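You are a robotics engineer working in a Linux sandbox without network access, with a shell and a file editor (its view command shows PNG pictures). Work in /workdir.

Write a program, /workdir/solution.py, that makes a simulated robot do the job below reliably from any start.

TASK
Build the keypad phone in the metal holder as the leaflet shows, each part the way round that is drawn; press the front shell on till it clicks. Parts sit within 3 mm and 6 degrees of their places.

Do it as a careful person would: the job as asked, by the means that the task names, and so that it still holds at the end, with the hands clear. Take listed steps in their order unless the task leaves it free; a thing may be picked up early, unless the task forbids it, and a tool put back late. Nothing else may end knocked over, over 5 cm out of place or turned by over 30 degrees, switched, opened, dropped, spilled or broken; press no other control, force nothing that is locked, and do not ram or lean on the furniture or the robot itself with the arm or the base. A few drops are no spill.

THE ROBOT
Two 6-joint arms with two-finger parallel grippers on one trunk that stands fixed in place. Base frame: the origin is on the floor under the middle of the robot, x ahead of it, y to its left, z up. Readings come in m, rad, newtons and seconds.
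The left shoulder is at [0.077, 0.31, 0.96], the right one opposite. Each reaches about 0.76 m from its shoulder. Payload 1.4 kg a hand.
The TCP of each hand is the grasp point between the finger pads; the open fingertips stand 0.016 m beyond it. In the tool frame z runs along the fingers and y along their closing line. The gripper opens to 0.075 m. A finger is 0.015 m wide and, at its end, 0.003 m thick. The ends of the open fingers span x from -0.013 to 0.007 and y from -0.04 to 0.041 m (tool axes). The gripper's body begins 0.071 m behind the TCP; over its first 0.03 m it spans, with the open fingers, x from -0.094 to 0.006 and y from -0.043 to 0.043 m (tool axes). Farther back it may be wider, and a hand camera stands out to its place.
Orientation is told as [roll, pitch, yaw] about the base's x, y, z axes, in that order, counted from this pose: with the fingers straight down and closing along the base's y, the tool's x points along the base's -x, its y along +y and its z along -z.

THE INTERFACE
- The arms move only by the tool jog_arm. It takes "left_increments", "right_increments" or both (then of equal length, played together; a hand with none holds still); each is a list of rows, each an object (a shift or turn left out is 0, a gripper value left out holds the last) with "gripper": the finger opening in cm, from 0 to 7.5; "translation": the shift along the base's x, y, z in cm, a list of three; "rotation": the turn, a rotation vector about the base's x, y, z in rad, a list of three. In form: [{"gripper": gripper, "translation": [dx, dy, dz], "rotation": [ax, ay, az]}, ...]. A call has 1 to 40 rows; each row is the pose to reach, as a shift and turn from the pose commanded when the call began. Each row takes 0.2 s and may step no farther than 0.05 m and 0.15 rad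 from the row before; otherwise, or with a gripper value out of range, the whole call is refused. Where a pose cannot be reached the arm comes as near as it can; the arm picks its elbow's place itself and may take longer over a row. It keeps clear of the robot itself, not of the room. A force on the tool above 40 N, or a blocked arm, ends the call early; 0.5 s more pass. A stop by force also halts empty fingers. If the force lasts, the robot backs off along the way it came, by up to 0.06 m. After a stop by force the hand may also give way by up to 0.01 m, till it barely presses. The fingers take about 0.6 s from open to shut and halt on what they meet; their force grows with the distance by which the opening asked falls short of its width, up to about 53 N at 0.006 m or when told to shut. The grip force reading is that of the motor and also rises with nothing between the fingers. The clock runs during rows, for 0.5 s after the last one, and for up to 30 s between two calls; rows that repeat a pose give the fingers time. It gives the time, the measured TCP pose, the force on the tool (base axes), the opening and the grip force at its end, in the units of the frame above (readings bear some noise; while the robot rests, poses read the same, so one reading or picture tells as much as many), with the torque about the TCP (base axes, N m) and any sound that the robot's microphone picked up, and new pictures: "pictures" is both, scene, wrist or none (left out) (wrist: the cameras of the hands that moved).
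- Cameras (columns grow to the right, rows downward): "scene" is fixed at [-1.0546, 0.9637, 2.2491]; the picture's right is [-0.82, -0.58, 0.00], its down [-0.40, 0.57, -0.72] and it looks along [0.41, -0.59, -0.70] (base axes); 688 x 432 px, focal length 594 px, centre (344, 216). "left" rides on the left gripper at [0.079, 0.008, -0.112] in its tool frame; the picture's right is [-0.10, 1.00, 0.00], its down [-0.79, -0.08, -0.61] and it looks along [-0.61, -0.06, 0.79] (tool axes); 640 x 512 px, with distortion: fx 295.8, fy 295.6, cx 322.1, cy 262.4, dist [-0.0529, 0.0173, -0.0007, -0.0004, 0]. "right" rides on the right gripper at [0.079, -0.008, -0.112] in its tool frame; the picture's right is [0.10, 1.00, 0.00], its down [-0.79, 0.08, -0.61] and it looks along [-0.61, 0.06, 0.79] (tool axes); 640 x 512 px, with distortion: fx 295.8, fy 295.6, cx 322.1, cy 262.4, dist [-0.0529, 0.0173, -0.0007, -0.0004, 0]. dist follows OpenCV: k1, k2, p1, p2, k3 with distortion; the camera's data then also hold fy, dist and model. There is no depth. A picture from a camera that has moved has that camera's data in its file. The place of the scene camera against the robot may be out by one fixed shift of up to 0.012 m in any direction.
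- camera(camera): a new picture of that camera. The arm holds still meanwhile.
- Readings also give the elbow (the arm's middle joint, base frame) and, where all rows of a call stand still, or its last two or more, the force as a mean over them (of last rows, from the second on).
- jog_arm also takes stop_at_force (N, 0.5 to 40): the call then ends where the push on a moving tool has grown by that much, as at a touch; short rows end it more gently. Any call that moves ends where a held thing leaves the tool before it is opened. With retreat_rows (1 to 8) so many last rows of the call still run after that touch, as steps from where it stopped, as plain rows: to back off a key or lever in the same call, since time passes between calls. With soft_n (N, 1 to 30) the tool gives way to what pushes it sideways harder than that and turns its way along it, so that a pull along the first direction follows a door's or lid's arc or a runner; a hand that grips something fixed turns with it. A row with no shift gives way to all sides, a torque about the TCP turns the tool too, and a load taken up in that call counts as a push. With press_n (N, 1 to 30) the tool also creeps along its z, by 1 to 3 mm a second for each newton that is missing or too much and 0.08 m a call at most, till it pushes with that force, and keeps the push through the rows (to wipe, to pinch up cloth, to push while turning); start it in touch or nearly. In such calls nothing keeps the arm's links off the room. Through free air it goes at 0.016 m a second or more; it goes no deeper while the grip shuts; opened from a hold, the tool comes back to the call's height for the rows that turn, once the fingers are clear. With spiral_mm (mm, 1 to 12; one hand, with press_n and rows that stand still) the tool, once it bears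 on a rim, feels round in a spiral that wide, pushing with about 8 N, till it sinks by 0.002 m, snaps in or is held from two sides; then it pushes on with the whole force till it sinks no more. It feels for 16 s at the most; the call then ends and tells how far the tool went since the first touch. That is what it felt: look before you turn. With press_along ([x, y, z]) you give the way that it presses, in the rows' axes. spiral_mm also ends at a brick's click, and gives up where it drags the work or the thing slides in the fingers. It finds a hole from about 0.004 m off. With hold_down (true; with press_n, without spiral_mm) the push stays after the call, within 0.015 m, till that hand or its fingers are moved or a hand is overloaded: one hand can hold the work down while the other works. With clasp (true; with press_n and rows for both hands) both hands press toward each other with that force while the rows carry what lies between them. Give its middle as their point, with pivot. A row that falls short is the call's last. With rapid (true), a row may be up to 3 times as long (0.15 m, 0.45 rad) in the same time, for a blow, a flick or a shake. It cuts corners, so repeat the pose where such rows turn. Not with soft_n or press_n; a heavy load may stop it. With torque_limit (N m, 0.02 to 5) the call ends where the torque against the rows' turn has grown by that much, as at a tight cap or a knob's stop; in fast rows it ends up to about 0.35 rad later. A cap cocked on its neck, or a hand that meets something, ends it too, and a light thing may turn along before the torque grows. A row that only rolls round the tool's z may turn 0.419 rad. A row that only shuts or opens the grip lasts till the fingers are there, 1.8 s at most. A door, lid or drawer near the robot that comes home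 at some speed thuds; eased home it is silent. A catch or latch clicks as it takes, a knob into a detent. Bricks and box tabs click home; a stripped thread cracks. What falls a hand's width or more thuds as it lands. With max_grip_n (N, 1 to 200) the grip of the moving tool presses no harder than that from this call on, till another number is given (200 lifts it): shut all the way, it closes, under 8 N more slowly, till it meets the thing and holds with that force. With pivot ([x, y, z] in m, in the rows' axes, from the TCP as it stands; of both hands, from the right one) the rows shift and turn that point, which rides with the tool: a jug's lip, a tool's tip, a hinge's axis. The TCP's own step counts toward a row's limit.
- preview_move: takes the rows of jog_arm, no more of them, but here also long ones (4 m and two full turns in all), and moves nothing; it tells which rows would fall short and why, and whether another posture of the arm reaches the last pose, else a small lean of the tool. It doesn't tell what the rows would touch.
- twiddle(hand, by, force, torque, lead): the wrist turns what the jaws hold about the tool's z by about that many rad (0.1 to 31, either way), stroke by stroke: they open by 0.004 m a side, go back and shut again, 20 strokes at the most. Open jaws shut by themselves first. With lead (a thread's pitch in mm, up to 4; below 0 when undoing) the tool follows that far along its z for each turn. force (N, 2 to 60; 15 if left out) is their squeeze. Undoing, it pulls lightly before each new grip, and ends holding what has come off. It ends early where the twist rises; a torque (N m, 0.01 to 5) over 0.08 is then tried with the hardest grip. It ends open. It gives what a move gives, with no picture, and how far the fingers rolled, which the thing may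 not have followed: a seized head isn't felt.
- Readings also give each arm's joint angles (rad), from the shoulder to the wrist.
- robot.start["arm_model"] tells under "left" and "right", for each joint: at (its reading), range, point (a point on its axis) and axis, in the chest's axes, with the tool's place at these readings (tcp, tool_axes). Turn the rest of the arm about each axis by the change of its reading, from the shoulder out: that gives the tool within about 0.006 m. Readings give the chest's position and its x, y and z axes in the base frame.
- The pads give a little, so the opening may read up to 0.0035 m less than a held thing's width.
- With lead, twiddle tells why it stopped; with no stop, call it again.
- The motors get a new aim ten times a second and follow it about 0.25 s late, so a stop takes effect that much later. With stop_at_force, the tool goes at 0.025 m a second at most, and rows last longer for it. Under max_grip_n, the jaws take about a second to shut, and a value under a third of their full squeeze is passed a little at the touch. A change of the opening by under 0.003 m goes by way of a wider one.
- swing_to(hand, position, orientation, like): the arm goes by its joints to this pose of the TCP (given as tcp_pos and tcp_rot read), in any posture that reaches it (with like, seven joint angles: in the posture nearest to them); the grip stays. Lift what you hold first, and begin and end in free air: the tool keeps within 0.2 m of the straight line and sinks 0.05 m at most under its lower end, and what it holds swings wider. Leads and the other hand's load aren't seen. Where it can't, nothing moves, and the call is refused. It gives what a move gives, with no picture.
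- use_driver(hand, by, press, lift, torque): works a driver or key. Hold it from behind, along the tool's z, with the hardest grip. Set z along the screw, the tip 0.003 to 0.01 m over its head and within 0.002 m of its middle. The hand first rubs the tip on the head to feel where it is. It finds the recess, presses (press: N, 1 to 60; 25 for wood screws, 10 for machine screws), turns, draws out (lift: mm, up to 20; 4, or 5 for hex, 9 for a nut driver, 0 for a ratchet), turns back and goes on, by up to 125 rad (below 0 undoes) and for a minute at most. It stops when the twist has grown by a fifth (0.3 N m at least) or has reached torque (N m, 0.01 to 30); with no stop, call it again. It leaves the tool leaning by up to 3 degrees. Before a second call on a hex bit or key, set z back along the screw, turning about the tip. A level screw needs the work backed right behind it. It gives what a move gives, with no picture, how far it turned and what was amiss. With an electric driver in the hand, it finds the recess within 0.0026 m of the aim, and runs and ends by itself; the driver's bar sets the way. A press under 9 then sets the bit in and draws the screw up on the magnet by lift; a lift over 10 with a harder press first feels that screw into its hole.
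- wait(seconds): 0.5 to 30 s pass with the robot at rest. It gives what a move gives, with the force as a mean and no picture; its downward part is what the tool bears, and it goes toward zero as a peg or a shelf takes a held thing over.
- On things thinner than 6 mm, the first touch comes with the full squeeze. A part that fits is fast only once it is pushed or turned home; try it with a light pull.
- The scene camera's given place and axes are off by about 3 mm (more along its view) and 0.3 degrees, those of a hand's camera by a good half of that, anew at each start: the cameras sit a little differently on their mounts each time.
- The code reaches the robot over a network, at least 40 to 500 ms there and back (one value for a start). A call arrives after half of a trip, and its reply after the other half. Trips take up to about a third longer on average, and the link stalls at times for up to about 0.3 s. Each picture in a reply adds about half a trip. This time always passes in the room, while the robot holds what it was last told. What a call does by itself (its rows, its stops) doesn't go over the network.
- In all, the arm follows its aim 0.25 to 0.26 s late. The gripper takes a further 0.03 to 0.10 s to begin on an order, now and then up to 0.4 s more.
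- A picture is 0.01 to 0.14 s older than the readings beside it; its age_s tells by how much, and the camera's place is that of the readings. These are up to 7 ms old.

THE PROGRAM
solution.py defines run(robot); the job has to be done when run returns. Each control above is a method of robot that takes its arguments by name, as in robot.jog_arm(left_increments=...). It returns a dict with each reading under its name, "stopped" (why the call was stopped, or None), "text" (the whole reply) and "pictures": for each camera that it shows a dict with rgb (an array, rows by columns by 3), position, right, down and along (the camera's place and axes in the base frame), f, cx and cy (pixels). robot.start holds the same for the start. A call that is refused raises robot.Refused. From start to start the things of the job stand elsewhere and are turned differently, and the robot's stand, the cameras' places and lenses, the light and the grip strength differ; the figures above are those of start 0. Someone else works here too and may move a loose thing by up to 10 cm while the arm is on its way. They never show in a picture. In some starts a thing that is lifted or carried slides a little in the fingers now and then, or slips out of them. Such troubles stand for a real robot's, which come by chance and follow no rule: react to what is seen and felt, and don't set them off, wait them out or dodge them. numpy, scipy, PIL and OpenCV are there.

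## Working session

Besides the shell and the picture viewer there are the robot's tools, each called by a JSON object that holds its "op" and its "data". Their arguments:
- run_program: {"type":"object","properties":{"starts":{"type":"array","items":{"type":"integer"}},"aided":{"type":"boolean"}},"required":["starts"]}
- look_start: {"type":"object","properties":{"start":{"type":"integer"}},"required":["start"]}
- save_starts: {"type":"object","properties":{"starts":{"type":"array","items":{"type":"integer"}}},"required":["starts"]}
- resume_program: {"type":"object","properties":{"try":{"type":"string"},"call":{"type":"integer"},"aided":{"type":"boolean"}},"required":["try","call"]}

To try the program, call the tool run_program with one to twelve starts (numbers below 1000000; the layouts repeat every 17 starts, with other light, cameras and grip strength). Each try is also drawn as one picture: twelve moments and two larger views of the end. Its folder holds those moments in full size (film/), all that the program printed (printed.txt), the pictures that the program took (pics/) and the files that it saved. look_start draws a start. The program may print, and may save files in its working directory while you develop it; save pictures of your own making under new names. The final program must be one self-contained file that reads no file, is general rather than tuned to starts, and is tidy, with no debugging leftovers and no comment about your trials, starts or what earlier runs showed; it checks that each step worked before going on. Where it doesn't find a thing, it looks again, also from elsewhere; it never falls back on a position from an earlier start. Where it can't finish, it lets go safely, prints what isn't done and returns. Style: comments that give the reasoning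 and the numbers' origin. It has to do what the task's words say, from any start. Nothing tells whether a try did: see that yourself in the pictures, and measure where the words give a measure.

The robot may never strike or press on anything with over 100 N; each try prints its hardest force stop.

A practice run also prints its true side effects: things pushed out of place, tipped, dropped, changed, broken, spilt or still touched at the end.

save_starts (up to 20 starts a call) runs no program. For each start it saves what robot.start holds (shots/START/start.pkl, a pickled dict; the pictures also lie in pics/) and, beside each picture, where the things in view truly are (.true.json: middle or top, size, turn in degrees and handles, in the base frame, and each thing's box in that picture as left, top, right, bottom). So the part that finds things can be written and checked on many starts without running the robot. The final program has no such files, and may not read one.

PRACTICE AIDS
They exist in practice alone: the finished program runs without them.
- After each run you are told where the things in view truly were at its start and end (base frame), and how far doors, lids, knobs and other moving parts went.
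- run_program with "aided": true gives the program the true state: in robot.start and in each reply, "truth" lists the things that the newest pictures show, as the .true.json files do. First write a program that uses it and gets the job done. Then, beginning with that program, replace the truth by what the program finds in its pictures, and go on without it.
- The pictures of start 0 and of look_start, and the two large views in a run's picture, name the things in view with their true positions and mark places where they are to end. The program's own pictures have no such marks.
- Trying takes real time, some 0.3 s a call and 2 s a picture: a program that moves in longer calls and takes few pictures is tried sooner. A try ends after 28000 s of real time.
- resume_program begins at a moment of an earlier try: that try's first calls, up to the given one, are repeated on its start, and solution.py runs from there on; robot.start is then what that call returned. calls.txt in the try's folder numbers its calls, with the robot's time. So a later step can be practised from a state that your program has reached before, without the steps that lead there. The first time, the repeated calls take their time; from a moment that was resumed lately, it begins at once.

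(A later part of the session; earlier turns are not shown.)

{"op": "run_program", "data": {"starts": [142,143,144,145,146,147,148,149,150,151]}}

```text
start 142: the program ran to its end; ended at 1021 s after 320 calls; force stops 0; side effects: none; picture: runs/062_start142/film.png
truly, at the start (base frame, m): rear shell middle [0.33, 0.092, 0.758], turned -75.0 degrees; small battery middle [0.315, 0.29, 0.755], turned 90.0 degrees; loudspeaker middle [0.395, 0.29, 0.755], turned 0.0 degrees; rear camera middle [0.45, 0.29, 0.755], turned -90.0 degrees; vibration motor middle [0.505, 0.29, 0.755], turned -90.0 degrees; torch module middle [0.465, 0.205, 0.755], turned 0.0 degrees; main board middle [0.326, -0.044, 0.754], turned -97.0 degrees; display module middle [0.295, -0.136, 0.754], turned 83.0 degrees; earpiece middle [0.369, -0.145, 0.754], turned -97.0 degrees; keypad middle [0.449, -0.155, 0.756], turned -97.0 degrees; front shell middle [0.484, -0.043, 0.75], turned 62.0 degrees; brown mailer left front ear middle [0.276, -0.455, 0.741], turned to -0.0 degrees (shut 90.0, open 0.0); parts rest middle [0.405, 0.245, 0.746], turned -90.0 degrees; brown mailer left wall top middle [0.355, -0.412, 0.741], turned to -0.0 degrees (shut 90.0, open 0.0); brown mailer left outer wall middle [0.355, -0.445, 0.741], turned to -0.0 degrees (shut 90.0, open 0.0); brown mailer left inner wall middle [0.355, -0.381, 0.741], turned to -0.0 degrees (shut 90.0, open 0.0)
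truly, at the end (base frame, m): rear shell middle [0.405, 0.08, 0.756], turned -90.0 degrees; main board middle [0.405, 0.08, 0.761], turned -90.0 degrees; display module middle [0.425, 0.08, 0.762], turned -90.0 degrees; keypad middle [0.376, 0.08, 0.764], turned -90.0 degrees; front shell middle [0.405, 0.08, 0.761], turned -90.0 degrees; brown mailer left front ear middle [0.276, -0.455, 0.741], turned to -0.0 degrees (shut 90.0, open 0.0); brown mailer left wall top middle [0.355, -0.412, 0.741], turned to -0.0 degrees (shut 90.0, open 0.0); brown mailer left outer wall middle [0.355, -0.445, 0.741], turned to -0.0 degrees (shut 90.0, open 0.0); brown mailer left inner wall middle [0.355, -0.381, 0.741], turned to -0.0 degrees (shut 90.0, open 0.0); brown mailer front wall middle [0.275, -0.565, 0.741], turned to 0.0 degrees (shut 90.0, open 0.0); brown mailer left back ear middle [0.434, -0.455, 0.741], turned to 0.0 degrees (shut 90.0, open 0.0); brown mailer middle [0.355, -0.565, 0.741], turned -90.0 degrees; mended phone middle [0.355, -0.26, 0.748], turned -86.0 degrees; brown mailer back wall middle [0.436, -0.565, 0.741], turned to -0.0 degrees (shut 90.0, open 0.0); parts rest middle [0.405, 0.245, 0.746], turned -90.0 degrees; brown mailer left lid wing middle [0.515, -0.464, 0.741], turned to 0.0 degrees (shut 90.0, open 0.0)
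truly, parts that move: brown mailer left front ear turns from 90 (shut) to 0 (open) degrees: -0 at the start, -0 to -0 on the way, -0 at the end; brown mailer left wall top turns from 90 (shut) to 0 (open) degrees: -0 at the start, -0 to -0 on the way, -0 at the end; brown mailer left outer wall turns from 90 (shut) to 0 (open) degrees: -0 at the start, -0 to -0 on the way, -0 at the end; brown mailer left inner wall turns from 90 (shut) to 0 (open) degrees: -0 at the start, -0 to -0 on the way, -0 at the end; brown mailer front wall turns from 90 (shut) to 0 (open) degrees: 0 at the start, 0 to 0 on the way, 0 at the end; brown mailer left back ear turns from 90 (shut) to 0 (open) degrees: 0 at the start, 0 to 0 on the way, 0 at the end; brown mailer back wall turns from 90 (shut) to 0 (open) degrees: -0 at the start, -0 to -0 on the way, -0 at the end; brown mailer left lid wing turns from 90 (shut) to 0 (open) degrees: 0 at the start, 0 to 0 on the way, 0 at the end
The phone is built, and its front shell has clicked on.

start 143: the program ran to its end; ended at 1044 s after 380 calls; force stops 0; side effects: none; picture: runs/062_start143/film.png
truly, at the start (base frame, m): rear shell middle [0.413, 0.231, 0.758], turned 103.0 degrees; small battery middle [0.344, 0.324, 0.755], turned 94.0 degrees; loudspeaker middle [0.424, 0.329, 0.755], turned 4.0 degrees; rear camera middle [0.479, 0.333, 0.755], turned -86.0 degrees; vibration motor middle [0.534, 0.337, 0.755], turned -86.0 degrees; torch module middle [0.5, 0.25, 0.755], turned 4.0 degrees; main board middle [0.409, 0.019, 0.754], turned -101.0 degrees; display module middle [0.371, -0.07, 0.754], turned 79.0 degrees; earpiece middle [0.445, -0.085, 0.754], turned -101.0 degrees; keypad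 middle [0.524, -0.1, 0.756], turned -101.0 degrees; front shell middle [0.545, 0.008, 0.75], turned 110.0 degrees; brown mailer left front ear middle [0.326, -0.405, 0.741], turned to -0.0 degrees (shut 90.0, open 0.0); brown mailer left outer wall middle [0.405, -0.395, 0.741], turned to -0.0 degrees (shut 90.0, open 0.0); brown mailer left wall top middle [0.405, -0.362, 0.741], turned to -0.0 degrees (shut 90.0, open 0.0); brown mailer front wall middle [0.325, -0.515, 0.741], turned to 0.0 degrees (shut 90.0, open 0.0); brown mailer left inner wall middle [0.405, -0.331, 0.741], turned to -0.0 degrees (shut 90.0, open 0.0)
truly, at the end (base frame, m): display module middle [0.476, 0.129, 0.762], turned -90.0 degrees; keypad middle [0.426, 0.129, 0.764], turned -90.0 degrees; front shell middle [0.455, 0.13, 0.761], turned -90.0 degrees; brown mailer left front ear middle [0.326, -0.405, 0.741], turned to -0.0 degrees (shut 90.0, open 0.0); brown mailer front wall middle [0.325, -0.515, 0.741], turned to 0.0 degrees (shut 90.0, open 0.0); brown mailer left outer wall middle [0.405, -0.395, 0.741], turned to -0.0 degrees (shut 90.0, open 0.0); brown mailer left wall top middle [0.405, -0.362, 0.741], turned to -0.0 degrees (shut 90.0, open 0.0); brown mailer middle [0.405, -0.515, 0.741], turned -90.0 degrees; brown mailer left inner wall middle [0.405, -0.331, 0.741], turned to -0.0 degrees (shut 90.0, open 0.0); brown mailer right front ear middle [0.326, -0.625, 0.741], turned to -0.0 degrees (shut 90.0, open 0.0); parts rest middle [0.437, 0.285, 0.746], turned -86.0 degrees; brown mailer left back ear middle [0.484, -0.405, 0.741], turned to 0.0 degrees (shut 90.0, open 0.0); brown mailer back wall middle [0.486, -0.515, 0.741], turned to -0.0 degrees (shut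 90.0, open 0.0); brown mailer right outer wall middle [0.405, -0.635, 0.741], turned to -0.0 degrees (shut 90.0, open 0.0); mended phone middle [0.405, -0.21, 0.748], turned -86.0 degrees; brown mailer right wall top middle [0.405, -0.667, 0.741], turned to -0.0 degrees (shut 90.0, open 0.0)
truly, parts that move: brown mailer left front ear turns from 90 (shut) to 0 (open) degrees: -0 at the start, -0 to -0 on the way, -0 at the end; brown mailer left outer wall turns from 90 (shut) to 0 (open) degrees: -0 at the start, -0 to -0 on the way, -0 at the end; brown mailer left wall top turns from 90 (shut) to 0 (open) degrees: -0 at the start, -0 to -0 on the way, -0 at the end; brown mailer front wall turns from 90 (shut) to 0 (open) degrees: 0 at the start, 0 to 0 on the way, 0 at the end; brown mailer left inner wall turns from 90 (shut) to 0 (open) degrees: -0 at the start, -0 to -0 on the way, -0 at the end; brown mailer right front ear turns from 90 (shut) to 0 (open) degrees: -0 at the start, -0 to -0 on the way, -0 at the end; brown mailer left back ear turns from 90 (shut) to 0 (open) degrees: 0 at the start, 0 to 0 on the way, 0 at the end; brown mailer left lid wing turns from 90 (shut) to 0 (open) degrees: 0 at the start, 0 to 0 on the way, 0 at the end
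Trying again: the earpiece sits too deep in the fingers.
The phone is built, and its front shell has clicked on.

start 144: the program ran to its end; ended at 1140 s after 417 calls; force stops 0; side effects: none; picture: runs/062_start144/film.png
truly, at the start (base frame, m): rear shell middle [0.439, -0.028, 0.757], turned 82.0 degrees; small battery middle [0.365, 0.14, 0.755], turned 90.0 degrees; loudspeaker middle [0.445, 0.14, 0.755], turned 0.0 degrees; rear camera middle [0.5, 0.14, 0.755], turned -90.0 degrees; vibration motor middle [0.555, 0.14, 0.755], turned -90.0 degrees; torch module middle [0.515, 0.055, 0.755], turned 0.0 degrees; main board middle [0.408, -0.218, 0.754], turned -93.0 degrees; display module middle [0.383, -0.311, 0.754], turned 87.0 degrees; earpiece middle [0.458, -0.315, 0.754], turned -93.0 degrees; keypad middle [0.538, -0.32, 0.756], turned -93.0 degrees; front shell middle [0.563, -0.229, 0.75], turned -93.0 degrees; parts rest middle [0.485, -0.272, 0.746], turned -93.0 degrees; mended phone middle [0.405, -0.41, 0.748], turned -86.0 degrees; parts rest middle [0.455, 0.095, 0.746], turned -90.0 degrees; boxed charger middle [0.545, -0.41, 0.749], turned -95.0 degrees; brown mailer left inner wall middle [0.405, -0.531, 0.741], turned to -0.0 degrees (shut 90.0, open 0.0)
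truly, at the end (base frame, m): rear shell middle [0.455, -0.07, 0.756], turned -90.0 degrees; small battery middle [0.432, -0.07, 0.755], turned -90.0 degrees; loudspeaker middle [0.469, -0.07, 0.755], turned 91.0 degrees; rear camera middle [0.488, -0.061, 0.755], turned -89.0 degrees; vibration motor middle [0.488, -0.079, 0.755], turned -79.0 degrees; torch module middle [0.504, -0.07, 0.755], turned -90.0 degrees; main board middle [0.455, -0.07, 0.761], turned -90.0 degrees; display module middle [0.475, -0.069, 0.762], turned -90.0 degrees; earpiece middle [0.505, -0.07, 0.762], turned -90.0 degrees; keypad middle [0.426, -0.07, 0.764], turned -90.0 degrees; front shell middle [0.455, -0.07, 0.761], turned -90.0 degrees; mended phone middle [0.405, -0.41, 0.748], turned -86.0 degrees; brown mailer left inner wall middle [0.405, -0.531, 0.741], turned to -0.0 degrees (shut 90.0, open 0.0); brown mailer left front ear middle [0.326, -0.605, 0.741], turned to -0.0 degrees (shut 90.0, open 0.0); brown mailer left wall top middle [0.405, -0.563, 0.741], turned to -0.0 degrees (shut 90.0, open 0.0); brown mailer left outer wall middle [0.405, -0.595, 0.741], turned to -0.0 degrees (shut 90.0, open 0.0)
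truly, parts that move: brown mailer left inner wall turns from 90 (shut) to 0 (open) degrees: -0 at the start, -0 to -0 on the way, -0 at the end; brown mailer left front ear turns from 90 (shut) to 0 (open) degrees: -0 at the start, -0 to -0 on the way, -0 at the end; brown mailer left wall top turns from 90 (shut) to 0 (open) degrees: -0 at the start, -0 to -0 on the way, -0 at the end; brown mailer left outer wall turns from 90 (shut) to 0 (open) degrees: -0 at the start, -0 to -0 on the way, -0 at the end
Trying again: stopped in row 16 (right hand): the held thing left the tool; the commanded pose is now the measured one.
Trying again: the display is not where it was.
The phone is built, and its front shell has clicked on.

start 145: the program ran to its end; ended at 985 s after 352 calls; force stops 0; side effects: none; picture: runs/062_start145/film.png
truly, at the start (base frame, m): rear shell middle [0.462, -0.035, 0.759], turned -91.0 degrees; small battery middle [0.436, 0.175, 0.755], turned 92.0 degrees; loudspeaker middle [0.516, 0.178, 0.755], turned 2.0 degrees; rear camera middle [0.571, 0.179, 0.755], turned -88.0 degrees; vibration motor middle [0.626, 0.181, 0.755], turned -88.0 degrees; torch module middle [0.589, 0.095, 0.755], turned 2.0 degrees; main board middle [0.406, -0.147, 0.754], turned -89.0 degrees; display module middle [0.387, -0.242, 0.754], turned 91.0 degrees; earpiece middle [0.462, -0.241, 0.754], turned -89.0 degrees; keypad middle [0.542, -0.239, 0.756], turned -89.0 degrees; front shell middle [0.561, -0.147, 0.75], turned -89.0 degrees; brown mailer left front ear middle [0.376, -0.555, 0.741], turned to -0.0 degrees (shut 90.0, open 0.0); brown mailer left inner wall middle [0.455, -0.481, 0.741], turned to -0.0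 degrees (shut 90.0, open 0.0); brown mailer left wall top middle [0.455, -0.513, 0.741], turned to -0.0 degrees (shut 90.0, open 0.0); brown mailer left outer wall middle [0.455, -0.545, 0.741], turned to -0.0 degrees (shut 90.0, open 0.0); brown mailer front wall middle [0.375, -0.665, 0.741], turned to 0.0 degrees (shut 90.0, open 0.0)
truly, at the end (base frame, m): rear shell middle [0.505, -0.02, 0.756], turned -90.0 degrees; small battery middle [0.481, -0.02, 0.755], turned -90.0 degrees; loudspeaker middle [0.519, -0.02, 0.755], turned 90.0 degrees; rear camera middle [0.537, -0.011, 0.755], turned -90.0 degrees; vibration motor middle [0.538, -0.029, 0.755], turned -90.0 degrees; torch module middle [0.554, -0.02, 0.755], turned -90.0 degrees; main board middle [0.505, -0.02, 0.761], turned -90.0 degrees; display module middle [0.525, -0.02, 0.762], turned -90.0 degrees; keypad middle [0.476, -0.02, 0.764], turned -90.0 degrees; front shell middle [0.505, -0.02, 0.761], turned -90.0 degrees; brown mailer left front ear middle [0.376, -0.555, 0.741], turned to -0.0 degrees (shut 90.0, open 0.0); brown mailer left inner wall middle [0.455, -0.481, 0.741], turned to -0.0 degrees (shut 90.0, open 0.0); mended phone middle [0.455, -0.36, 0.748], turned -86.0 degrees; brown mailer left wall top middle [0.455, -0.513, 0.741], turned to -0.0 degrees (shut 90.0, open 0.0); brown mailer left outer wall middle [0.455, -0.545, 0.741], turned to -0.0 degrees (shut 90.0, open 0.0); brown mailer front wall middle [0.375, -0.665, 0.741], turned to 0.0 degrees (shut 90.0, open 0.0)
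truly, parts that move: brown mailer left front ear turns from 90 (shut) to 0 (open) degrees: -0 at the start, -0 to -0 on the way, -0 at the end; brown mailer left inner wall turns from 90 (shut) to 0 (open) degrees: -0 at the start, -0 to -0 on the way, -0 at the end; brown mailer left wall top turns from 90 (shut) to 0 (open) degrees: -0 at the start, -0 to -0 on the way, -0 at the end; brown mailer left outer wall turns from 90 (shut) to 0 (open) degrees: -0 at the start, -0 to -0 on the way, -0 at the end; brown mailer front wall turns from 90 (shut) to 0 (open) degrees: 0 at the start, 0 to 0 on the way, 0 at the end; brown mailer left back ear turns from 90 (shut) to 0 (open) degrees: 0 at the start, 0 to 0 on the way, 0 at the end; brown mailer left lid wing turns from 90 (shut) to 0 (open) degrees: 0 at the start, 0 to 0 on the way, 0 at the end
Trying again: the rear shell is not where it was.
Trying again: the loudspeaker sits too deep in the fingers.
The phone is built, and its front shell has clicked on.

start 146: the program ran to its end; ended at 896 s after 297 calls; force stops 0; side effects: none; picture: runs/062_start146/film.png
truly, at the start (base frame, m): rear shell middle [0.375, 0.131, 0.758], turned 166.0 degrees; small battery middle [0.315, 0.34, 0.755], turned 90.0 degrees; loudspeaker middle [0.395, 0.34, 0.755], turned 0.0 degrees; rear camera middle [0.45, 0.34, 0.755], turned -90.0 degrees; vibration motor middle [0.505, 0.34, 0.755], turned -90.0 degrees; torch module middle [0.465, 0.255, 0.755], turned 0.0 degrees; main board middle [0.372, -0.01, 0.754], turned -85.0 degrees; display module middle [0.359, -0.106, 0.754], turned 95.0 degrees; earpiece middle [0.434, -0.1, 0.754], turned -85.0 degrees; keypad middle [0.514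, -0.094, 0.756], turned -85.0 degrees; front shell middle [0.526, 0.0, 0.75], turned -85.0 degrees; brown mailer left front ear middle [0.276, -0.405, 0.741], turned to -0.0 degrees (shut 90.0, open 0.0); brown mailer left outer wall middle [0.355, -0.395, 0.741], turned to -0.0 degrees (shut 90.0, open 0.0); brown mailer left wall top middle [0.355, -0.362, 0.741], turned to -0.0 degrees (shut 90.0, open 0.0); brown mailer left inner wall middle [0.355, -0.331, 0.741], turned to -0.0 degrees (shut 90.0, open 0.0); parts rest middle [0.405, 0.295, 0.746], turned -90.0 degrees
truly, at the end (base frame, m): main board middle [0.405, 0.131, 0.761], turned -90.0 degrees; display module middle [0.425, 0.131, 0.762], turned -90.0 degrees; keypad middle [0.376, 0.131, 0.764], turned -90.0 degrees; front shell middle [0.405, 0.13, 0.761], turned -90.0 degrees; brown mailer left front ear middle [0.276, -0.405, 0.741], turned to -0.0 degrees (shut 90.0, open 0.0); brown mailer front wall middle [0.275, -0.515, 0.741], turned to 0.0 degrees (shut 90.0, open 0.0); brown mailer left outer wall middle [0.355, -0.395, 0.741], turned to -0.0 degrees (shut 90.0, open 0.0); brown mailer left wall top middle [0.355, -0.362, 0.741], turned to -0.0 degrees (shut 90.0, open 0.0); brown mailer middle [0.355, -0.515, 0.741], turned -90.0 degrees; brown mailer left inner wall middle [0.355, -0.331, 0.741], turned to -0.0 degrees (shut 90.0, open 0.0); brown mailer left back ear middle [0.434, -0.405, 0.741], turned to 0.0 degrees (shut 90.0, open 0.0); parts rest middle [0.405, 0.295, 0.746], turned -90.0 degrees; brown mailer back wall middle [0.436, -0.515, 0.741], turned to -0.0 degrees (shut 90.0, open 0.0); brown mailer right front ear middle [0.276, -0.625, 0.741], turned to -0.0 degrees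 (shut 90.0, open 0.0); brown mailer right outer wall middle [0.355, -0.635, 0.741], turned to -0.0 degrees (shut 90.0, open 0.0); mended phone middle [0.355, -0.21, 0.748], turned -86.0 degrees
truly, parts that move: brown mailer left front ear turns from 90 (shut) to 0 (open) degrees: -0 at the start, -0 to -0 on the way, -0 at the end; brown mailer left outer wall turns from 90 (shut) to 0 (open) degrees: -0 at the start, -0 to -0 on the way, -0 at the end; brown mailer left wall top turns from 90 (shut) to 0 (open) degrees: -0 at the start, -0 to -0 on the way, -0 at the end; brown mailer left inner wall turns from 90 (shut) to 0 (open) degrees: -0 at the start, -0 to -0 on the way, -0 at the end; brown mailer front wall turns from 90 (shut) to 0 (open) degrees: 0 at the start, 0 to 0 on the way, 0 at the end; brown mailer back wall turns from 90 (shut) to 0 (open) degrees: -0 at the start, -0 to -0 on the way, -0 at the end; brown mailer right front ear turns from 90 (shut) to 0 (open) degrees: -0 at the start, -0 to -0 on the way, -0 at the end; brown mailer right outer wall turns from 90 (shut) to 0 (open) degrees: -0 at the start, -0 to -0 on the way, -0 at the end
The phone is built, and its front shell has clicked on.

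start 147: the program ran to its end; ended at 860 s after 305 calls; force stops 0; side effects: none; picture: runs/062_start147/film.png
truly, at the start (base frame, m): rear shell middle [0.465, -0.03, 0.76], turned 179.0 degrees; small battery middle [0.288, 0.185, 0.755], turned 92.0 degrees; loudspeaker middle [0.368, 0.187, 0.755], turned 2.0 degrees; rear camera middle [0.423, 0.189, 0.755], turned -88.0 degrees; vibration motor middle [0.478, 0.191, 0.755], turned -88.0 degrees; torch module middle [0.441, 0.105, 0.755], turned 2.0 degrees; main board middle [0.314, -0.145, 0.754], turned -94.0 degrees; display module middle [0.287, -0.239, 0.754], turned 86.0 degrees; earpiece middle [0.362, -0.244, 0.754], turned -94.0 degrees; keypad middle [0.442, -0.25, 0.756], turned -94.0 degrees; front shell middle [0.468, -0.159, 0.75], turned -94.0 degrees; parts rest middle [0.38, 0.143, 0.746], turned -88.0 degrees; parts rest middle [0.39, -0.201, 0.746], turned -94.0 degrees; mended phone middle [0.355, -0.36, 0.748], turned -86.0 degrees; boxed charger middle [0.495, -0.36, 0.749], turned -95.0 degrees; brown mailer left inner wall middle [0.355, -0.481, 0.741], turned to -0.0 degrees (shut 90.0, open 0.0)
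truly, at the end (base frame, m): rear shell middle [0.405, -0.02, 0.756], turned -90.0 degrees; small battery middle [0.382, -0.02, 0.755], turned -90.0 degrees; loudspeaker middle [0.419, -0.02, 0.755], turned 90.0 degrees; rear camera middle [0.437, -0.01, 0.755], turned -90.0 degrees; vibration motor middle [0.438, -0.03, 0.755], turned -90.0 degrees; torch module middle [0.453, -0.02, 0.755], turned 90.0 degrees; main board middle [0.405, -0.02, 0.761], turned -90.0 degrees; display module middle [0.426, -0.019, 0.762], turned -90.0 degrees; keypad middle [0.376, -0.02, 0.764], turned -89.0 degrees; front shell middle [0.405, -0.02, 0.761], turned -90.0 degrees; mended phone middle [0.355, -0.36, 0.748], turned -86.0 degrees; brown mailer left inner wall middle [0.355, -0.481, 0.741], turned to -0.0 degrees (shut 90.0, open 0.0); brown mailer left wall top middle [0.355, -0.513, 0.741], turned to -0.0 degrees (shut 90.0, open 0.0); brown mailer left front ear middle [0.276, -0.555, 0.741], turned to -0.0 degrees (shut 90.0, open 0.0); brown mailer left outer wall middle [0.355, -0.545, 0.741], turned to -0.0 degrees (shut 90.0, open 0.0); brown mailer left back ear middle [0.434, -0.555, 0.741], turned to 0.0 degrees (shut 90.0, open 0.0)
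truly, parts that move: brown mailer left inner wall turns from 90 (shut) to 0 (open) degrees: -0 at the start, -0 to -0 on the way, -0 at the end; brown mailer left wall top turns from 90 (shut) to 0 (open) degrees: -0 at the start, -0 to -0 on the way, -0 at the end; brown mailer left front ear turns from 90 (shut) to 0 (open) degrees: -0 at the start, -0 to -0 on the way, -0 at the end; brown mailer left outer wall turns from 90 (shut) to 0 (open) degrees: -0 at the start, -0 to -0 on the way, -0 at the end; brown mailer left back ear turns from 90 (shut) to 0 (open) degrees: 0 at the start, 0 to 0 on the way, 0 at the end
The phone is built, and its front shell has clicked on.

start 148: the program ran to its end; ended at 1072 s after 332 calls; force stops 0; side effects: none; picture: runs/062_start148/film.png
truly, at the start (base frame, m): rear shell middle [0.397, 0.088, 0.76], turned -51.0 degrees; small battery middle [0.315, 0.29, 0.755], turned 90.0 degrees; loudspeaker middle [0.395, 0.29, 0.755], turned 0.0 degrees; rear camera middle [0.45, 0.29, 0.755], turned -90.0 degrees; vibration motor middle [0.505, 0.29, 0.755], turned -90.0 degrees; torch module middle [0.465, 0.205, 0.755], turned 0.0 degrees; main board middle [0.33, -0.035, 0.754], turned -90.0 degrees; display module middle [0.31, -0.13, 0.754], turned 90.0 degrees; earpiece middle [0.385, -0.13, 0.754], turned -90.0 degrees; keypad middle [0.465, -0.13, 0.756], turned -90.0 degrees; front shell middle [0.544, 0.023, 0.749], turned 103.0 degrees; parts rest middle [0.41, -0.085, 0.746], turned -90.0 degrees; parts rest middle [0.405, 0.245, 0.746], turned -90.0 degrees; mended phone middle [0.355, -0.26, 0.748], turned -86.0 degrees; boxed charger middle [0.495, -0.26, 0.749], turned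 -95.0 degrees; brown mailer left inner wall middle [0.355, -0.381, 0.741], turned to -0.0 degrees (shut 90.0, open 0.0)
truly, at the end (base frame, m): keypad middle [0.377, 0.081, 0.764], turned -90.0 degrees; front shell middle [0.405, 0.08, 0.761], turned -90.0 degrees; brown mailer left front ear middle [0.276, -0.455, 0.741], turned to -0.0 degrees (shut 90.0, open 0.0); brown mailer left wall top middle [0.355, -0.412, 0.741], turned to -0.0 degrees (shut 90.0, open 0.0); brown mailer left outer wall middle [0.355, -0.445, 0.741], turned to -0.0 degrees (shut 90.0, open 0.0); brown mailer left inner wall middle [0.355, -0.381, 0.741], turned to -0.0 degrees (shut 90.0, open 0.0); brown mailer front wall middle [0.275, -0.565, 0.741], turned to 0.0 degrees (shut 90.0, open 0.0); brown mailer left back ear middle [0.434, -0.455, 0.741], turned to 0.0 degrees (shut 90.0, open 0.0); brown mailer middle [0.355, -0.565, 0.741], turned -90.0 degrees; mended phone middle [0.355, -0.26, 0.748], turned -86.0 degrees; brown mailer back wall middle [0.436, -0.565, 0.741], turned to -0.0 degrees (shut 90.0, open 0.0); parts rest middle [0.405, 0.245, 0.746], turned -90.0 degrees; brown mailer left lid wing middle [0.515, -0.464, 0.741], turned to 0.0 degrees (shut 90.0, open 0.0); brown mailer right front ear middle [0.276, -0.675, 0.741], turned to -0.0 degrees (shut 90.0, open 0.0); boxed charger middle [0.495, -0.26, 0.749], turned -95.0 degrees; brown mailer lid middle [0.515, -0.565, 0.741], turned to -0.0 degrees (shut 90.0, open 0.0)
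truly, parts that move: brown mailer left inner wall turns from 90 (shut) to 0 (open) degrees: -0 at the start, -0 to -0 on the way, -0 at the end; brown mailer left wall top turns from 90 (shut) to 0 (open) degrees: -0 at the start, -0 to -0 on the way, -0 at the end; brown mailer left outer wall turns from 90 (shut) to 0 (open) degrees: -0 at the start, -0 to -0 on the way, -0 at the end; brown mailer front wall turns from 90 (shut) to 0 (open) degrees: 0 at the start, 0 to 0 on the way, 0 at the end; brown mailer left back ear turns from 90 (shut) to 0 (open) degrees: 0 at the start, 0 to 0 on the way, 0 at the end; brown mailer back wall turns from 90 (shut) to 0 (open) degrees: -0 at the start, -0 to -0 on the way, -0 at the end; brown mailer right front ear turns from 90 (shut) to 0 (open) degrees: -0 at the start, -0 to -0 on the way, -0 at the end; brown mailer right outer wall turns from 90 (shut) to 0 (open) degrees: -0 at the start, -0 to -0 on the way, -0 at the end
Trying again: the earpiece sits too deep in the fingers.
The phone is built, and its front shell has clicked on.

start 149: the program ran to its end; ended at 927 s after 364 calls; force stops 0; side effects: none; picture: runs/062_start149/film.png
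truly, at the start (base frame, m): rear shell middle [0.271, 0.03, 0.757], turned -108.0 degrees; small battery middle [0.265, 0.24, 0.755], turned 90.0 degrees; loudspeaker middle [0.345, 0.24, 0.755], turned 0.0 degrees; rear camera middle [0.4, 0.24, 0.755], turned -90.0 degrees; vibration motor middle [0.455, 0.24, 0.755], turned -90.0 degrees; torch module middle [0.415, 0.155, 0.755], turned 0.0 degrees; main board middle [0.25, -0.12, 0.754], turned -92.0 degrees; display module middle [0.227, -0.215, 0.754], turned 88.0 degrees; earpiece middle [0.302, -0.217, 0.754], turned -92.0 degrees; keypad middle [0.382, -0.22, 0.756], turned -92.0 degrees; front shell middle [0.399, -0.102, 0.75], turned -98.0 degrees; parts rest middle [0.329, -0.173, 0.746], turned -92.0 degrees; mended phone middle [0.305, -0.31, 0.748], turned -86.0 degrees; boxed charger middle [0.445, -0.31, 0.749], turned -95.0 degrees; brown mailer left inner wall middle [0.305, -0.431, 0.741], turned to -0.0 degrees (shut 90.0, open 0.0); leaflet middle [0.664, -0.068, 0.873], turned -88.0 degrees
truly, at the end (base frame, m): rear shell middle [0.355, 0.03, 0.756], turned -90.0 degrees; main board middle [0.356, 0.03, 0.761], turned -90.0 degrees; display module middle [0.376, 0.03, 0.762], turned -90.0 degrees; earpiece middle [0.405, 0.03, 0.762], turned -90.0 degrees; keypad middle [0.327, 0.03, 0.764], turned -90.0 degrees; front shell middle [0.355, 0.03, 0.761], turned -90.0 degrees; brown mailer left inner wall middle [0.305, -0.431, 0.741], turned to -0.0 degrees (shut 90.0, open 0.0); brown mailer left wall top middle [0.305, -0.463, 0.741], turned to -0.0 degrees (shut 90.0, open 0.0); brown mailer left outer wall middle [0.305, -0.495, 0.741], turned to -0.0 degrees (shut 90.0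, open 0.0); brown mailer left front ear middle [0.226, -0.505, 0.741], turned to -0.0 degrees (shut 90.0, open 0.0); mended phone middle [0.305, -0.31, 0.748], turned -86.0 degrees; brown mailer left back ear middle [0.384, -0.505, 0.741], turned to 0.0 degrees (shut 90.0, open 0.0); brown mailer middle [0.305, -0.615, 0.741], turned -90.0 degrees; brown mailer front wall middle [0.225, -0.615, 0.741], turned to 0.0 degrees (shut 90.0, open 0.0); boxed charger middle [0.445, -0.31, 0.749], turned -95.0 degrees; brown mailer left lid wing middle [0.465, -0.514, 0.741], turned to 0.0 degrees (shut 90.0, open 0.0)
truly, parts that move: brown mailer left inner wall turns from 90 (shut) to 0 (open) degrees: -0 at the start, -0 to -0 on the way, -0 at the end; brown mailer left wall top turns from 90 (shut) to 0 (open) degrees: -0 at the start, -0 to -0 on the way, -0 at the end; brown mailer left outer wall turns from 90 (shut) to 0 (open) degrees: -0 at the start, -0 to -0 on the way, -0 at the end; brown mailer left front ear turns from 90 (shut) to 0 (open) degrees: -0 at the start, -0 to -0 on the way, -0 at the end; brown mailer left back ear turns from 90 (shut) to 0 (open) degrees: 0 at the start, 0 to 0 on the way, 0 at the end; brown mailer front wall turns from 90 (shut) to 0 (open) degrees: 0 at the start, 0 to 0 on the way, 0 at the end; brown mailer left lid wing turns from 90 (shut) to 0 (open) degrees: 0 at the start, 0 to 0 on the way, 0 at the end
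Trying again: stopped in row 1 (left hand): the held thing left the tool; the commanded pose is now the measured one.
Trying again: the rear shell is not where it was.
The phone is built, and its front shell has clicked on.

start 150: the program ran to its end; ended at 843 s after 303 calls; force stops 0; side effects: none; picture: runs/062_start150/film.png
truly, at the start (base frame, m): rear shell middle [0.311, -0.122, 0.758], turned -137.0 degrees; small battery middle [0.3, 0.171, 0.755], turned 92.0 degrees; loudspeaker middle [0.38, 0.174, 0.755], turned 2.0 degrees; rear camera middle [0.435, 0.176, 0.755], turned -88.0 degrees; vibration motor middle [0.49, 0.178, 0.755], turned -88.0 degrees; torch module middle [0.453, 0.091, 0.755], turned 2.0 degrees; main board middle [0.296, -0.154, 0.754], turned -88.0 degrees; display module middle [0.28, -0.249, 0.754], turned 92.0 degrees; earpiece middle [0.355, -0.247, 0.754], turned -88.0 degrees; keypad middle [0.435, -0.244, 0.756], turned -88.0 degrees; front shell middle [0.468, -0.18, 0.75], turned 97.0 degrees; parts rest middle [0.378, -0.201, 0.746], turned -88.0 degrees; mended phone middle [0.305, -0.36, 0.748], turned -86.0 degrees; boxed charger middle [0.445, -0.36, 0.749], turned -95.0 degrees; brown mailer left inner wall middle [0.305, -0.481, 0.741], turned to -0.0 degrees (shut 90.0, open 0.0); brown mailer left wall top middle [0.305, -0.513, 0.741], turned to -0.0 degrees (shut 90.0, open 0.0)
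truly, at the end (base frame, m): rear shell middle [0.355, -0.02, 0.756], turned -90.0 degrees; small battery middle [0.331, -0.02, 0.755], turned -90.0 degrees; loudspeaker middle [0.369, -0.02, 0.755], turned 90.0 degrees; rear camera middle [0.388, -0.01, 0.755], turned -90.0 degrees; vibration motor middle [0.388, -0.03, 0.755], turned -90.0 degrees; torch module middle [0.404, -0.02, 0.755], turned 90.0 degrees; main board middle [0.355, -0.02, 0.761], turned -90.0 degrees; display module middle [0.376, -0.019, 0.762], turned -90.0 degrees; earpiece middle [0.405, -0.02, 0.762], turned -90.0 degrees; keypad middle [0.326, -0.019, 0.764], turned -90.0 degrees; front shell middle [0.355, -0.02, 0.761], turned -90.0 degrees; mended phone middle [0.305, -0.36, 0.748], turned -86.0 degrees; brown mailer left inner wall middle [0.305, -0.481, 0.741], turned to -0.0 degrees (shut 90.0, open 0.0); brown mailer left wall top middle [0.305, -0.513, 0.741], turned to -0.0 degrees (shut 90.0, open 0.0); brown mailer left outer wall middle [0.305, -0.545, 0.741], turned to -0.0 degrees (shut 90.0, open 0.0); brown mailer left front ear middle [0.226, -0.555, 0.741], turned to -0.0 degrees (shut 90.0, open 0.0)
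truly, parts that move: brown mailer left inner wall turns from 90 (shut) to 0 (open) degrees: -0 at the start, -0 to -0 on the way, -0 at the end; brown mailer left wall top turns from 90 (shut) to 0 (open) degrees: -0 at the start, -0 to -0 on the way, -0 at the end; brown mailer left outer wall turns from 90 (shut) to 0 (open) degrees: -0 at the start, -0 to -0 on the way, -0 at the end; brown mailer left front ear turns from 90 (shut) to 0 (open) degrees: -0 at the start, -0 to -0 on the way, -0 at the end; brown mailer left back ear turns from 90 (shut) to 0 (open) degrees: 0 at the start, 0 to 0 on the way, 0 at the end
The phone is built, and its front shell has clicked on.

start 151: the program ran to its end; ended at 1010 s after 348 calls; force stops 0; side effects: none; picture: runs/062_start151/film.png
truly, at the start (base frame, m): rear shell middle [0.323, 0.138, 0.758], turned 109.0 degrees; small battery middle [0.313, 0.219, 0.755], turned 96.0 degrees; loudspeaker middle [0.393, 0.227, 0.755], turned 6.0 degrees; rear camera middle [0.447, 0.233, 0.755], turned -84.0 degrees; vibration motor middle [0.502, 0.238, 0.755], turned -84.0 degrees; torch module middle [0.471, 0.15, 0.755], turned 6.0 degrees; main board middle [0.334, -0.084, 0.754], turned -90.0 degrees; display module middle [0.313, -0.179, 0.754], turned 90.0 degrees; earpiece middle [0.388, -0.179, 0.754], turned -90.0 degrees; keypad middle [0.468, -0.18, 0.756], turned -90.0 degrees; front shell middle [0.476, -0.074, 0.75], turned 70.0 degrees; parts rest middle [0.413, -0.135, 0.746], turned -90.0 degrees; mended phone middle [0.355, -0.31, 0.748], turned -86.0 degrees; boxed charger middle [0.495, -0.31, 0.749], turned -95.0 degrees; parts rest middle [0.407, 0.183, 0.746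], turned -84.0 degrees; brown mailer left inner wall middle [0.355, -0.431, 0.741], turned to -0.0 degrees (shut 90.0, open 0.0)
truly, at the end (base frame, m): rear shell middle [0.405, 0.03, 0.756], turned -90.0 degrees; main board middle [0.405, 0.03, 0.761], turned -90.0 degrees; display module middle [0.425, 0.03, 0.762], turned -90.0 degrees; keypad middle [0.376, 0.03, 0.764], turned -90.0 degrees; front shell middle [0.405, 0.03, 0.761], turned -90.0 degrees; brown mailer left front ear middle [0.276, -0.505, 0.741], turned to -0.0 degrees (shut 90.0, open 0.0); brown mailer left inner wall middle [0.355, -0.431, 0.741], turned to -0.0 degrees (shut 90.0, open 0.0); brown mailer left wall top middle [0.355, -0.463, 0.741], turned to -0.0 degrees (shut 90.0, open 0.0); brown mailer left outer wall middle [0.355, -0.495, 0.741], turned to -0.0 degrees (shut 90.0, open 0.0); mended phone middle [0.355, -0.31, 0.748], turned -86.0 degrees; brown mailer left back ear middle [0.434, -0.505, 0.741], turned to 0.0 degrees (shut 90.0, open 0.0); brown mailer front wall middle [0.275, -0.615, 0.741], turned to 0.0 degrees (shut 90.0, open 0.0); brown mailer middle [0.355, -0.615, 0.741], turned -90.0 degrees; boxed charger middle [0.495, -0.31, 0.749], turned -95.0 degrees; brown mailer back wall middle [0.436, -0.615, 0.741], turned to -0.0 degrees (shut 90.0, open 0.0); brown mailer left lid wing middle [0.515, -0.514, 0.741], turned to 0.0 degrees (shut 90.0, open 0.0)
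truly, parts that move: brown mailer left inner wall turns from 90 (shut) to 0 (open) degrees: -0 at the start, -0 to -0 on the way, -0 at the end; brown mailer left wall top turns from 90 (shut) to 0 (open) degrees: -0 at the start, -0 to -0 on the way, -0 at the end; brown mailer left outer wall turns from 90 (shut) to 0 (open) degrees: -0 at the start, -0 to -0 on the way, -0 at the end; brown mailer left back ear turns from 90 (shut) to 0 (open) degrees: 0 at the start, 0 to 0 on the way, 0 at the end; brown mailer front wall turns from 90 (shut) to 0 (open) degrees: 0 at the start, 0 to 0 on the way, 0 at the end; brown mailer back wall turns from 90 (shut) to 0 (open) degrees: -0 at the start, -0 to -0 on the way, -0 at the end; brown mailer left lid wing turns from 90 (shut) to 0 (open) degrees: 0 at the start, 0 to 0 on the way, 0 at the end; brown mailer left front ear turns from 90 (shut) to 0 (open) degrees: -0 at the start, -0 to -0 on the way, -0 at the end
Trying again: stopped in row 30 (left hand): the held thing left the tool; the commanded pose is now the measured one.
Trying again: the rear shell is not where it was.
The phone is built, and its front shell has clicked on.
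```

View /workdir/runs/062_start151/film.png

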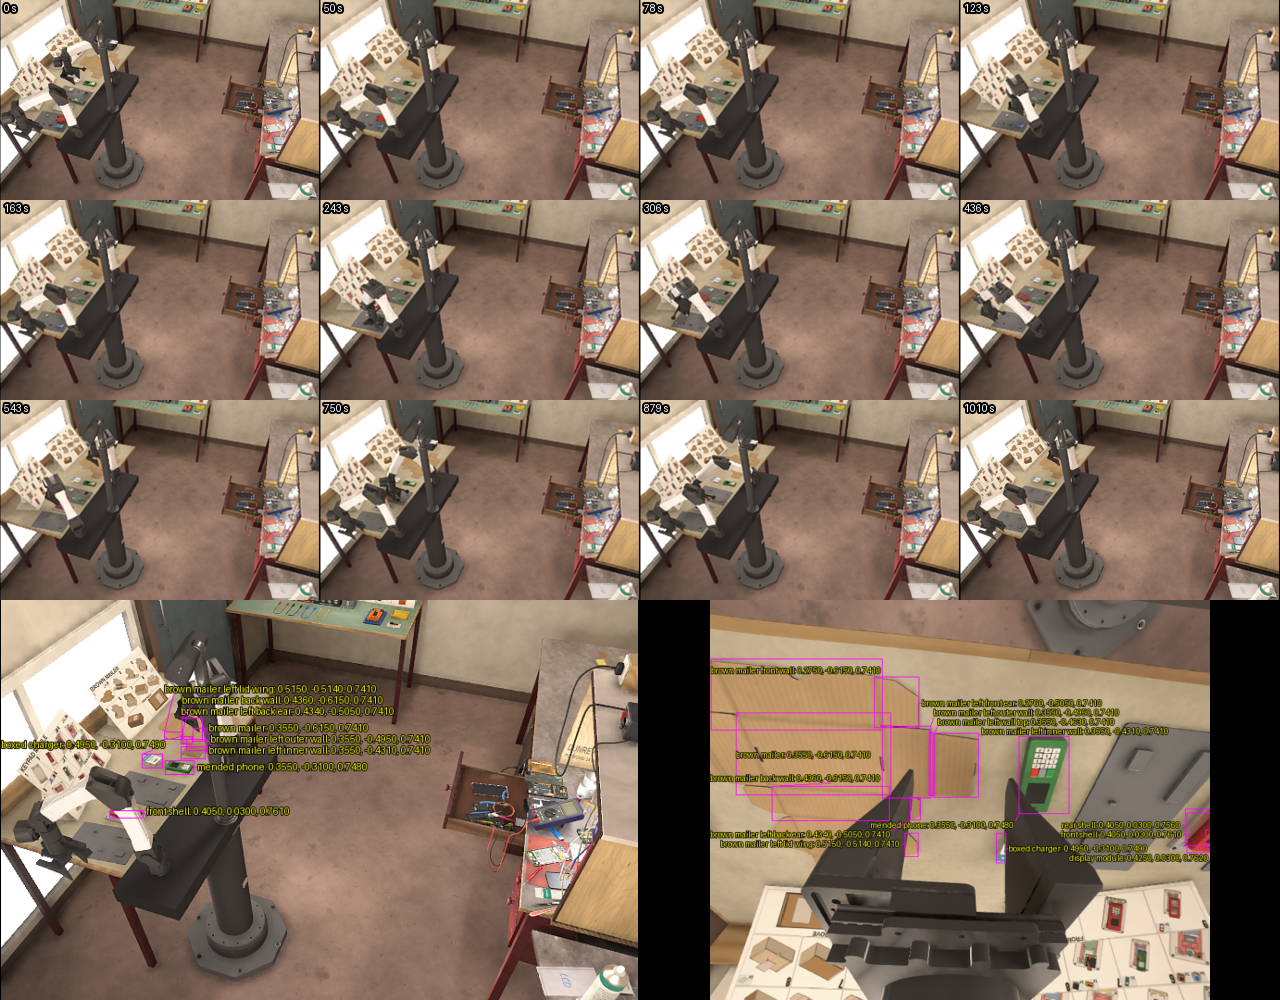

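```bash
cd /workdir; ls runs | tail -20; ls runs/062_start151 runs/062_start151/film; cat runs/061_start135/printed.txt; cat runs/061_start139/printed.txt
```

```text
059_start320
060_start226
060_start232
061_start135
061_start136
061_start137
061_start138
061_start139
061_start140
061_start141
062_start142
062_start143
062_start144
062_start145
062_start146
062_start147
062_start148
062_start149
062_start150
062_start151
runs/062_start151:
calls.txt
film
film.png
pics
printed.txt
solution.py

runs/062_start151/film:
00_0s.png
01_50s.png
02_78s.png
03_123s.png
04_163s.png
05_243s.png
06_306s.png
07_436s.png
08_543s.png
09_750s.png
10_879s.png
11_1010s.png
Trying again: the fingers do not get down around the rear shell.
Trying again: the main board has come up with the rear shell.
Trying again: the main board has come up with the rear shell.
Giving up: the rear shell is jammed in the main board, and is left rather than forced. Not done: fitting the rear shell, fitting the battery, fitting the torch, fitting the loudspeaker, fitting the motor, fitting the rear camera, fitting the main board, fitting the earpiece, fitting the display, fitting the keypad, fitting the front shell, pressing the front shell on.
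Trying again: stopped in row 1 (right hand): the held thing left the tool; the commanded pose is now the measured one.
Trying again: the rear shell is not where it was.
Trying again: the main board has come up with the rear shell.
Trying again: the main board has come up with the rear shell.
Giving up: the rear shell is jammed in the main board, and is left rather than forced. Not done: fitting the rear shell, fitting the battery, fitting the torch, fitting the loudspeaker, fitting the motor, fitting the rear camera, fitting the main board, fitting the earpiece, fitting the display, fitting the keypad, fitting the front shell, pressing the front shell on.
```

```bash
cd /workdir; cp solution.py dev/final_062.py; mkdir -p dev/src_062 && cp src/* dev/src_062/; wc -l src/* dev/x_*.py; cat dev/mk.sh; ls runs | tr '\n' ' '; ls runs/061_start135/pics runs/061_start139/pics
```

```text
   116 src/a_geometry.py
   243 src/b_shapes.py
   242 src/c_vision.py
   332 src/d_arm.py
   257 src/e_world.py
   179 src/f_plan.py
   614 src/g_job.py
    83 dev/x_e.py
    17 dev/x_e1.py
    27 dev/x_e2.py
    39 dev/x_e3.py
    41 dev/x_e4.py
     6 dev/x_first.py
    23 dev/x_glide.py
    21 dev/x_hyst.py
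    41 dev/x_lib.py
    27 dev/x_moved.py
    14 dev/x_oldstrain.py
     6 dev/x_only.py
    25 dev/x_peel.py
    18 dev/x_peel2.py
    27 dev/x_plan.py
     7 dev/x_pull.py
    11 dev/x_snap.py
     8 dev/x_stop.py
    57 dev/x_tap.py
    16 dev/x_tap_.py
    42 dev/x_two.py
     5 dev/x_upto.py
  2544 total
#!/bin/bash
# main.py: the clean program; solution.py: the same with debug lines and the recorder
# mk.sh [final | RUN PART [extra.py]]
cd /workdir; cat src/*.py dev/addon.py > dev/dbg.py; cat src/*.py | grep -v '#D$' > dev/main.py
if [ "$1" = final ]; then cp dev/main.py solution.py
elif [ -n "$1" ]; then f=$(ls /workdir/runs/$1*/cp_$2.pkl); sed "s#^RESUME = None#RESUME = '$f'#" dev/dbg.py > solution.py; grep "^CP $(echo $2 | tr _ ' ')" $(dirname $f)/notes.txt; [ -n "$3" ] && cat dev/$3 >> solution.py
else cp dev/dbg.py solution.py; fi
python -c "import ast;ast.parse(open('solution.py').read());ast.parse(open('dev/main.py').read())"
002_start1 003_start13 004_start13 005_start15 006_start15 007_start15 008_start0 008_start16 008_start4 008_start8 009_start1 010_start12 010_start9 011_start12 011_start9 012_start15 012_start22 013_start26 013_start29 014_start17 014_start46 015_start19 015_start63 016_start19 017_start19 018_start18 018_start20 018_start21 018_start23 019_start14 020_start14 020_start16 020_start20 021_start16 021_start20 022_start20 023_start18 023_start21 023_start23 023_start24 024_start35 024_start38 024_start40 024_start41 025_start51 025_start52 025_start56 025_start58 026_start68 026_start69 026_start77 026_start81 027_start76 027_start78 027_start94 027_start98 028_start98 029_start115 029_start87 029_start89 029_start91 030_start20 031_start20 032_start20 033_start20 034_start20 035_start20 036_start20 037_start31 037_start90 037_start92 037_start97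 038_start33 038_start37 038_start48 038_start96 039_start100 039_start102 039_start103 039_start110 039_start111 039_start112 040_start104 040_start106 040_start108 040_start119 040_start120 040_start132 041_start3 042_start37 043_start37 044_start37 045_start205 045_start211 045_start212 045_start213 045_start214 045_start215 045_start217 045_start218 046_start218 047_start33 048_start33 049_start204 049_start206 049_start207 049_start208 049_start220 049_start235 050_start235 051_start207 052_start220 053_start252 053_start269 053_start286 053_start303 054_start221 054_start222 054_start224 054_start230 054_start237 054_start320 055_start221 056_start221 057_start230 058_start230 059_start320 060_start226 060_start232 061_start135 061_start136 061_start137 061_start138 061_start139 061_start140 061_start141 062_start142 062_start143 062_start144 062_start145 062_start146 062_start147 062_start148 062_start149 062_start150 062_start151 runs/061_start135/pics:
000_left.json
000_left.png
000_right.json
000_right.png
000_scene.json
000_scene.png
003_left.json
003_left.png
008_left.json
008_left.png
011_left.json
011_left.png
015_left.json
015_left.png
020_right.json
020_right.png
023_right.json
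023_right.png
026_right.json
026_right.png
029_right.json
029_right.png
031_right.json
031_right.png
032_right.json
032_right.png
034_right.json
034_right.png
035_right.json
035_right.png
038_right.json
038_right.png
042_right.json
042_right.png
044_right.json
044_right.png
045_right.json
045_right.png
047_right.json
047_right.png
048_right.json
048_right.png
050_right.json
050_right.png
051_right.json
051_right.png
053_right.json
053_right.png
054_right.json
054_right.png
056_right.json
056_right.png
057_right.json
057_right.png
058_right.json
058_right.png
060_right.json
060_right.png
062_right.json
062_right.png
064_right.json
064_right.png
065_right.json
065_right.png
066_right.json
066_right.png
068_right.json
068_right.png
070_right.json
070_right.png
075_left.json
075_left.png
076_left.json
076_left.png
078_left.json
078_left.png
079_left.json
079_left.png
080_left.json
080_left.png
082_left.json
082_left.png
085_left.json
085_left.png
086_left.json
086_left.png
088_left.json
088_left.png
089_left.json
089_left.png
092_left.json
092_left.png
096_right.json
096_right.png
098_right.json
098_right.png
099_right.json
099_right.png
101_right.json
101_right.png
102_right.json
102_right.png
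103_right.json
103_right.png
105_right.json
105_right.png
109_right.json
109_right.png
110_right.json
110_right.png
111_right.json
111_right.png
113_right.json
113_right.png
114_right.json
114_right.png
115_right.json
115_right.png
116_right.json
116_right.png
117_right.json
117_right.png
119_right.json
119_right.png
120_right.json
120_right.png
123_right.json
123_right.png
124_right.json
124_right.png
125_right.json
125_right.png
127_right.json
127_right.png
130_right.json
130_right.png

runs/061_start139/pics:
000_left.json
000_left.png
000_right.json
000_right.png
000_scene.json
000_scene.png
003_left.json
003_left.png
008_left.json
008_left.png
011_left.json
011_left.png
014_left.json
014_left.png
018_right.json
018_right.png
021_right.json
021_right.png
025_right.json
025_right.png
027_right.json
027_right.png
029_right.json
029_right.png
030_right.json
030_right.png
032_right.json
032_right.png
033_right.json
033_right.png
035_right.json
035_right.png
039_right.json
039_right.png
041_right.json
041_right.png
042_right.json
042_right.png
044_right.json
044_right.png
048_right.json
048_right.png
049_right.json
049_right.png
050_right.json
050_right.png
054_right.json
054_right.png
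056_right.json
056_right.png
058_right.json
058_right.png
059_right.json
059_right.png
061_right.json
061_right.png
062_right.json
062_right.png
064_right.json
064_right.png
067_right.json
067_right.png
069_right.json
069_right.png
070_right.json
070_right.png
071_right.json
071_right.png
073_right.json
073_right.png
075_right.json
075_right.png
078_right.json
078_right.png
080_right.json
080_right.png
081_right.json
081_right.png
082_right.json
082_right.png
084_right.json
084_right.png
087_right.json
087_right.png
088_right.json
088_right.png
090_right.json
090_right.png
091_right.json
091_right.png
094_right.json
094_right.png
096_right.json
096_right.png
099_right.json
099_right.png
100_right.json
100_right.png
102_right.json
102_right.png
103_right.json
103_right.png
104_right.json
104_right.png
106_right.json
106_right.png
110_right.json
110_right.png
111_right.json
111_right.png
112_right.json
112_right.png
114_right.json
114_right.png
117_right.json
117_right.png
118_right.json
118_right.png
119_right.json
119_right.png
121_right.json
121_right.png
124_right.json
124_right.png
```

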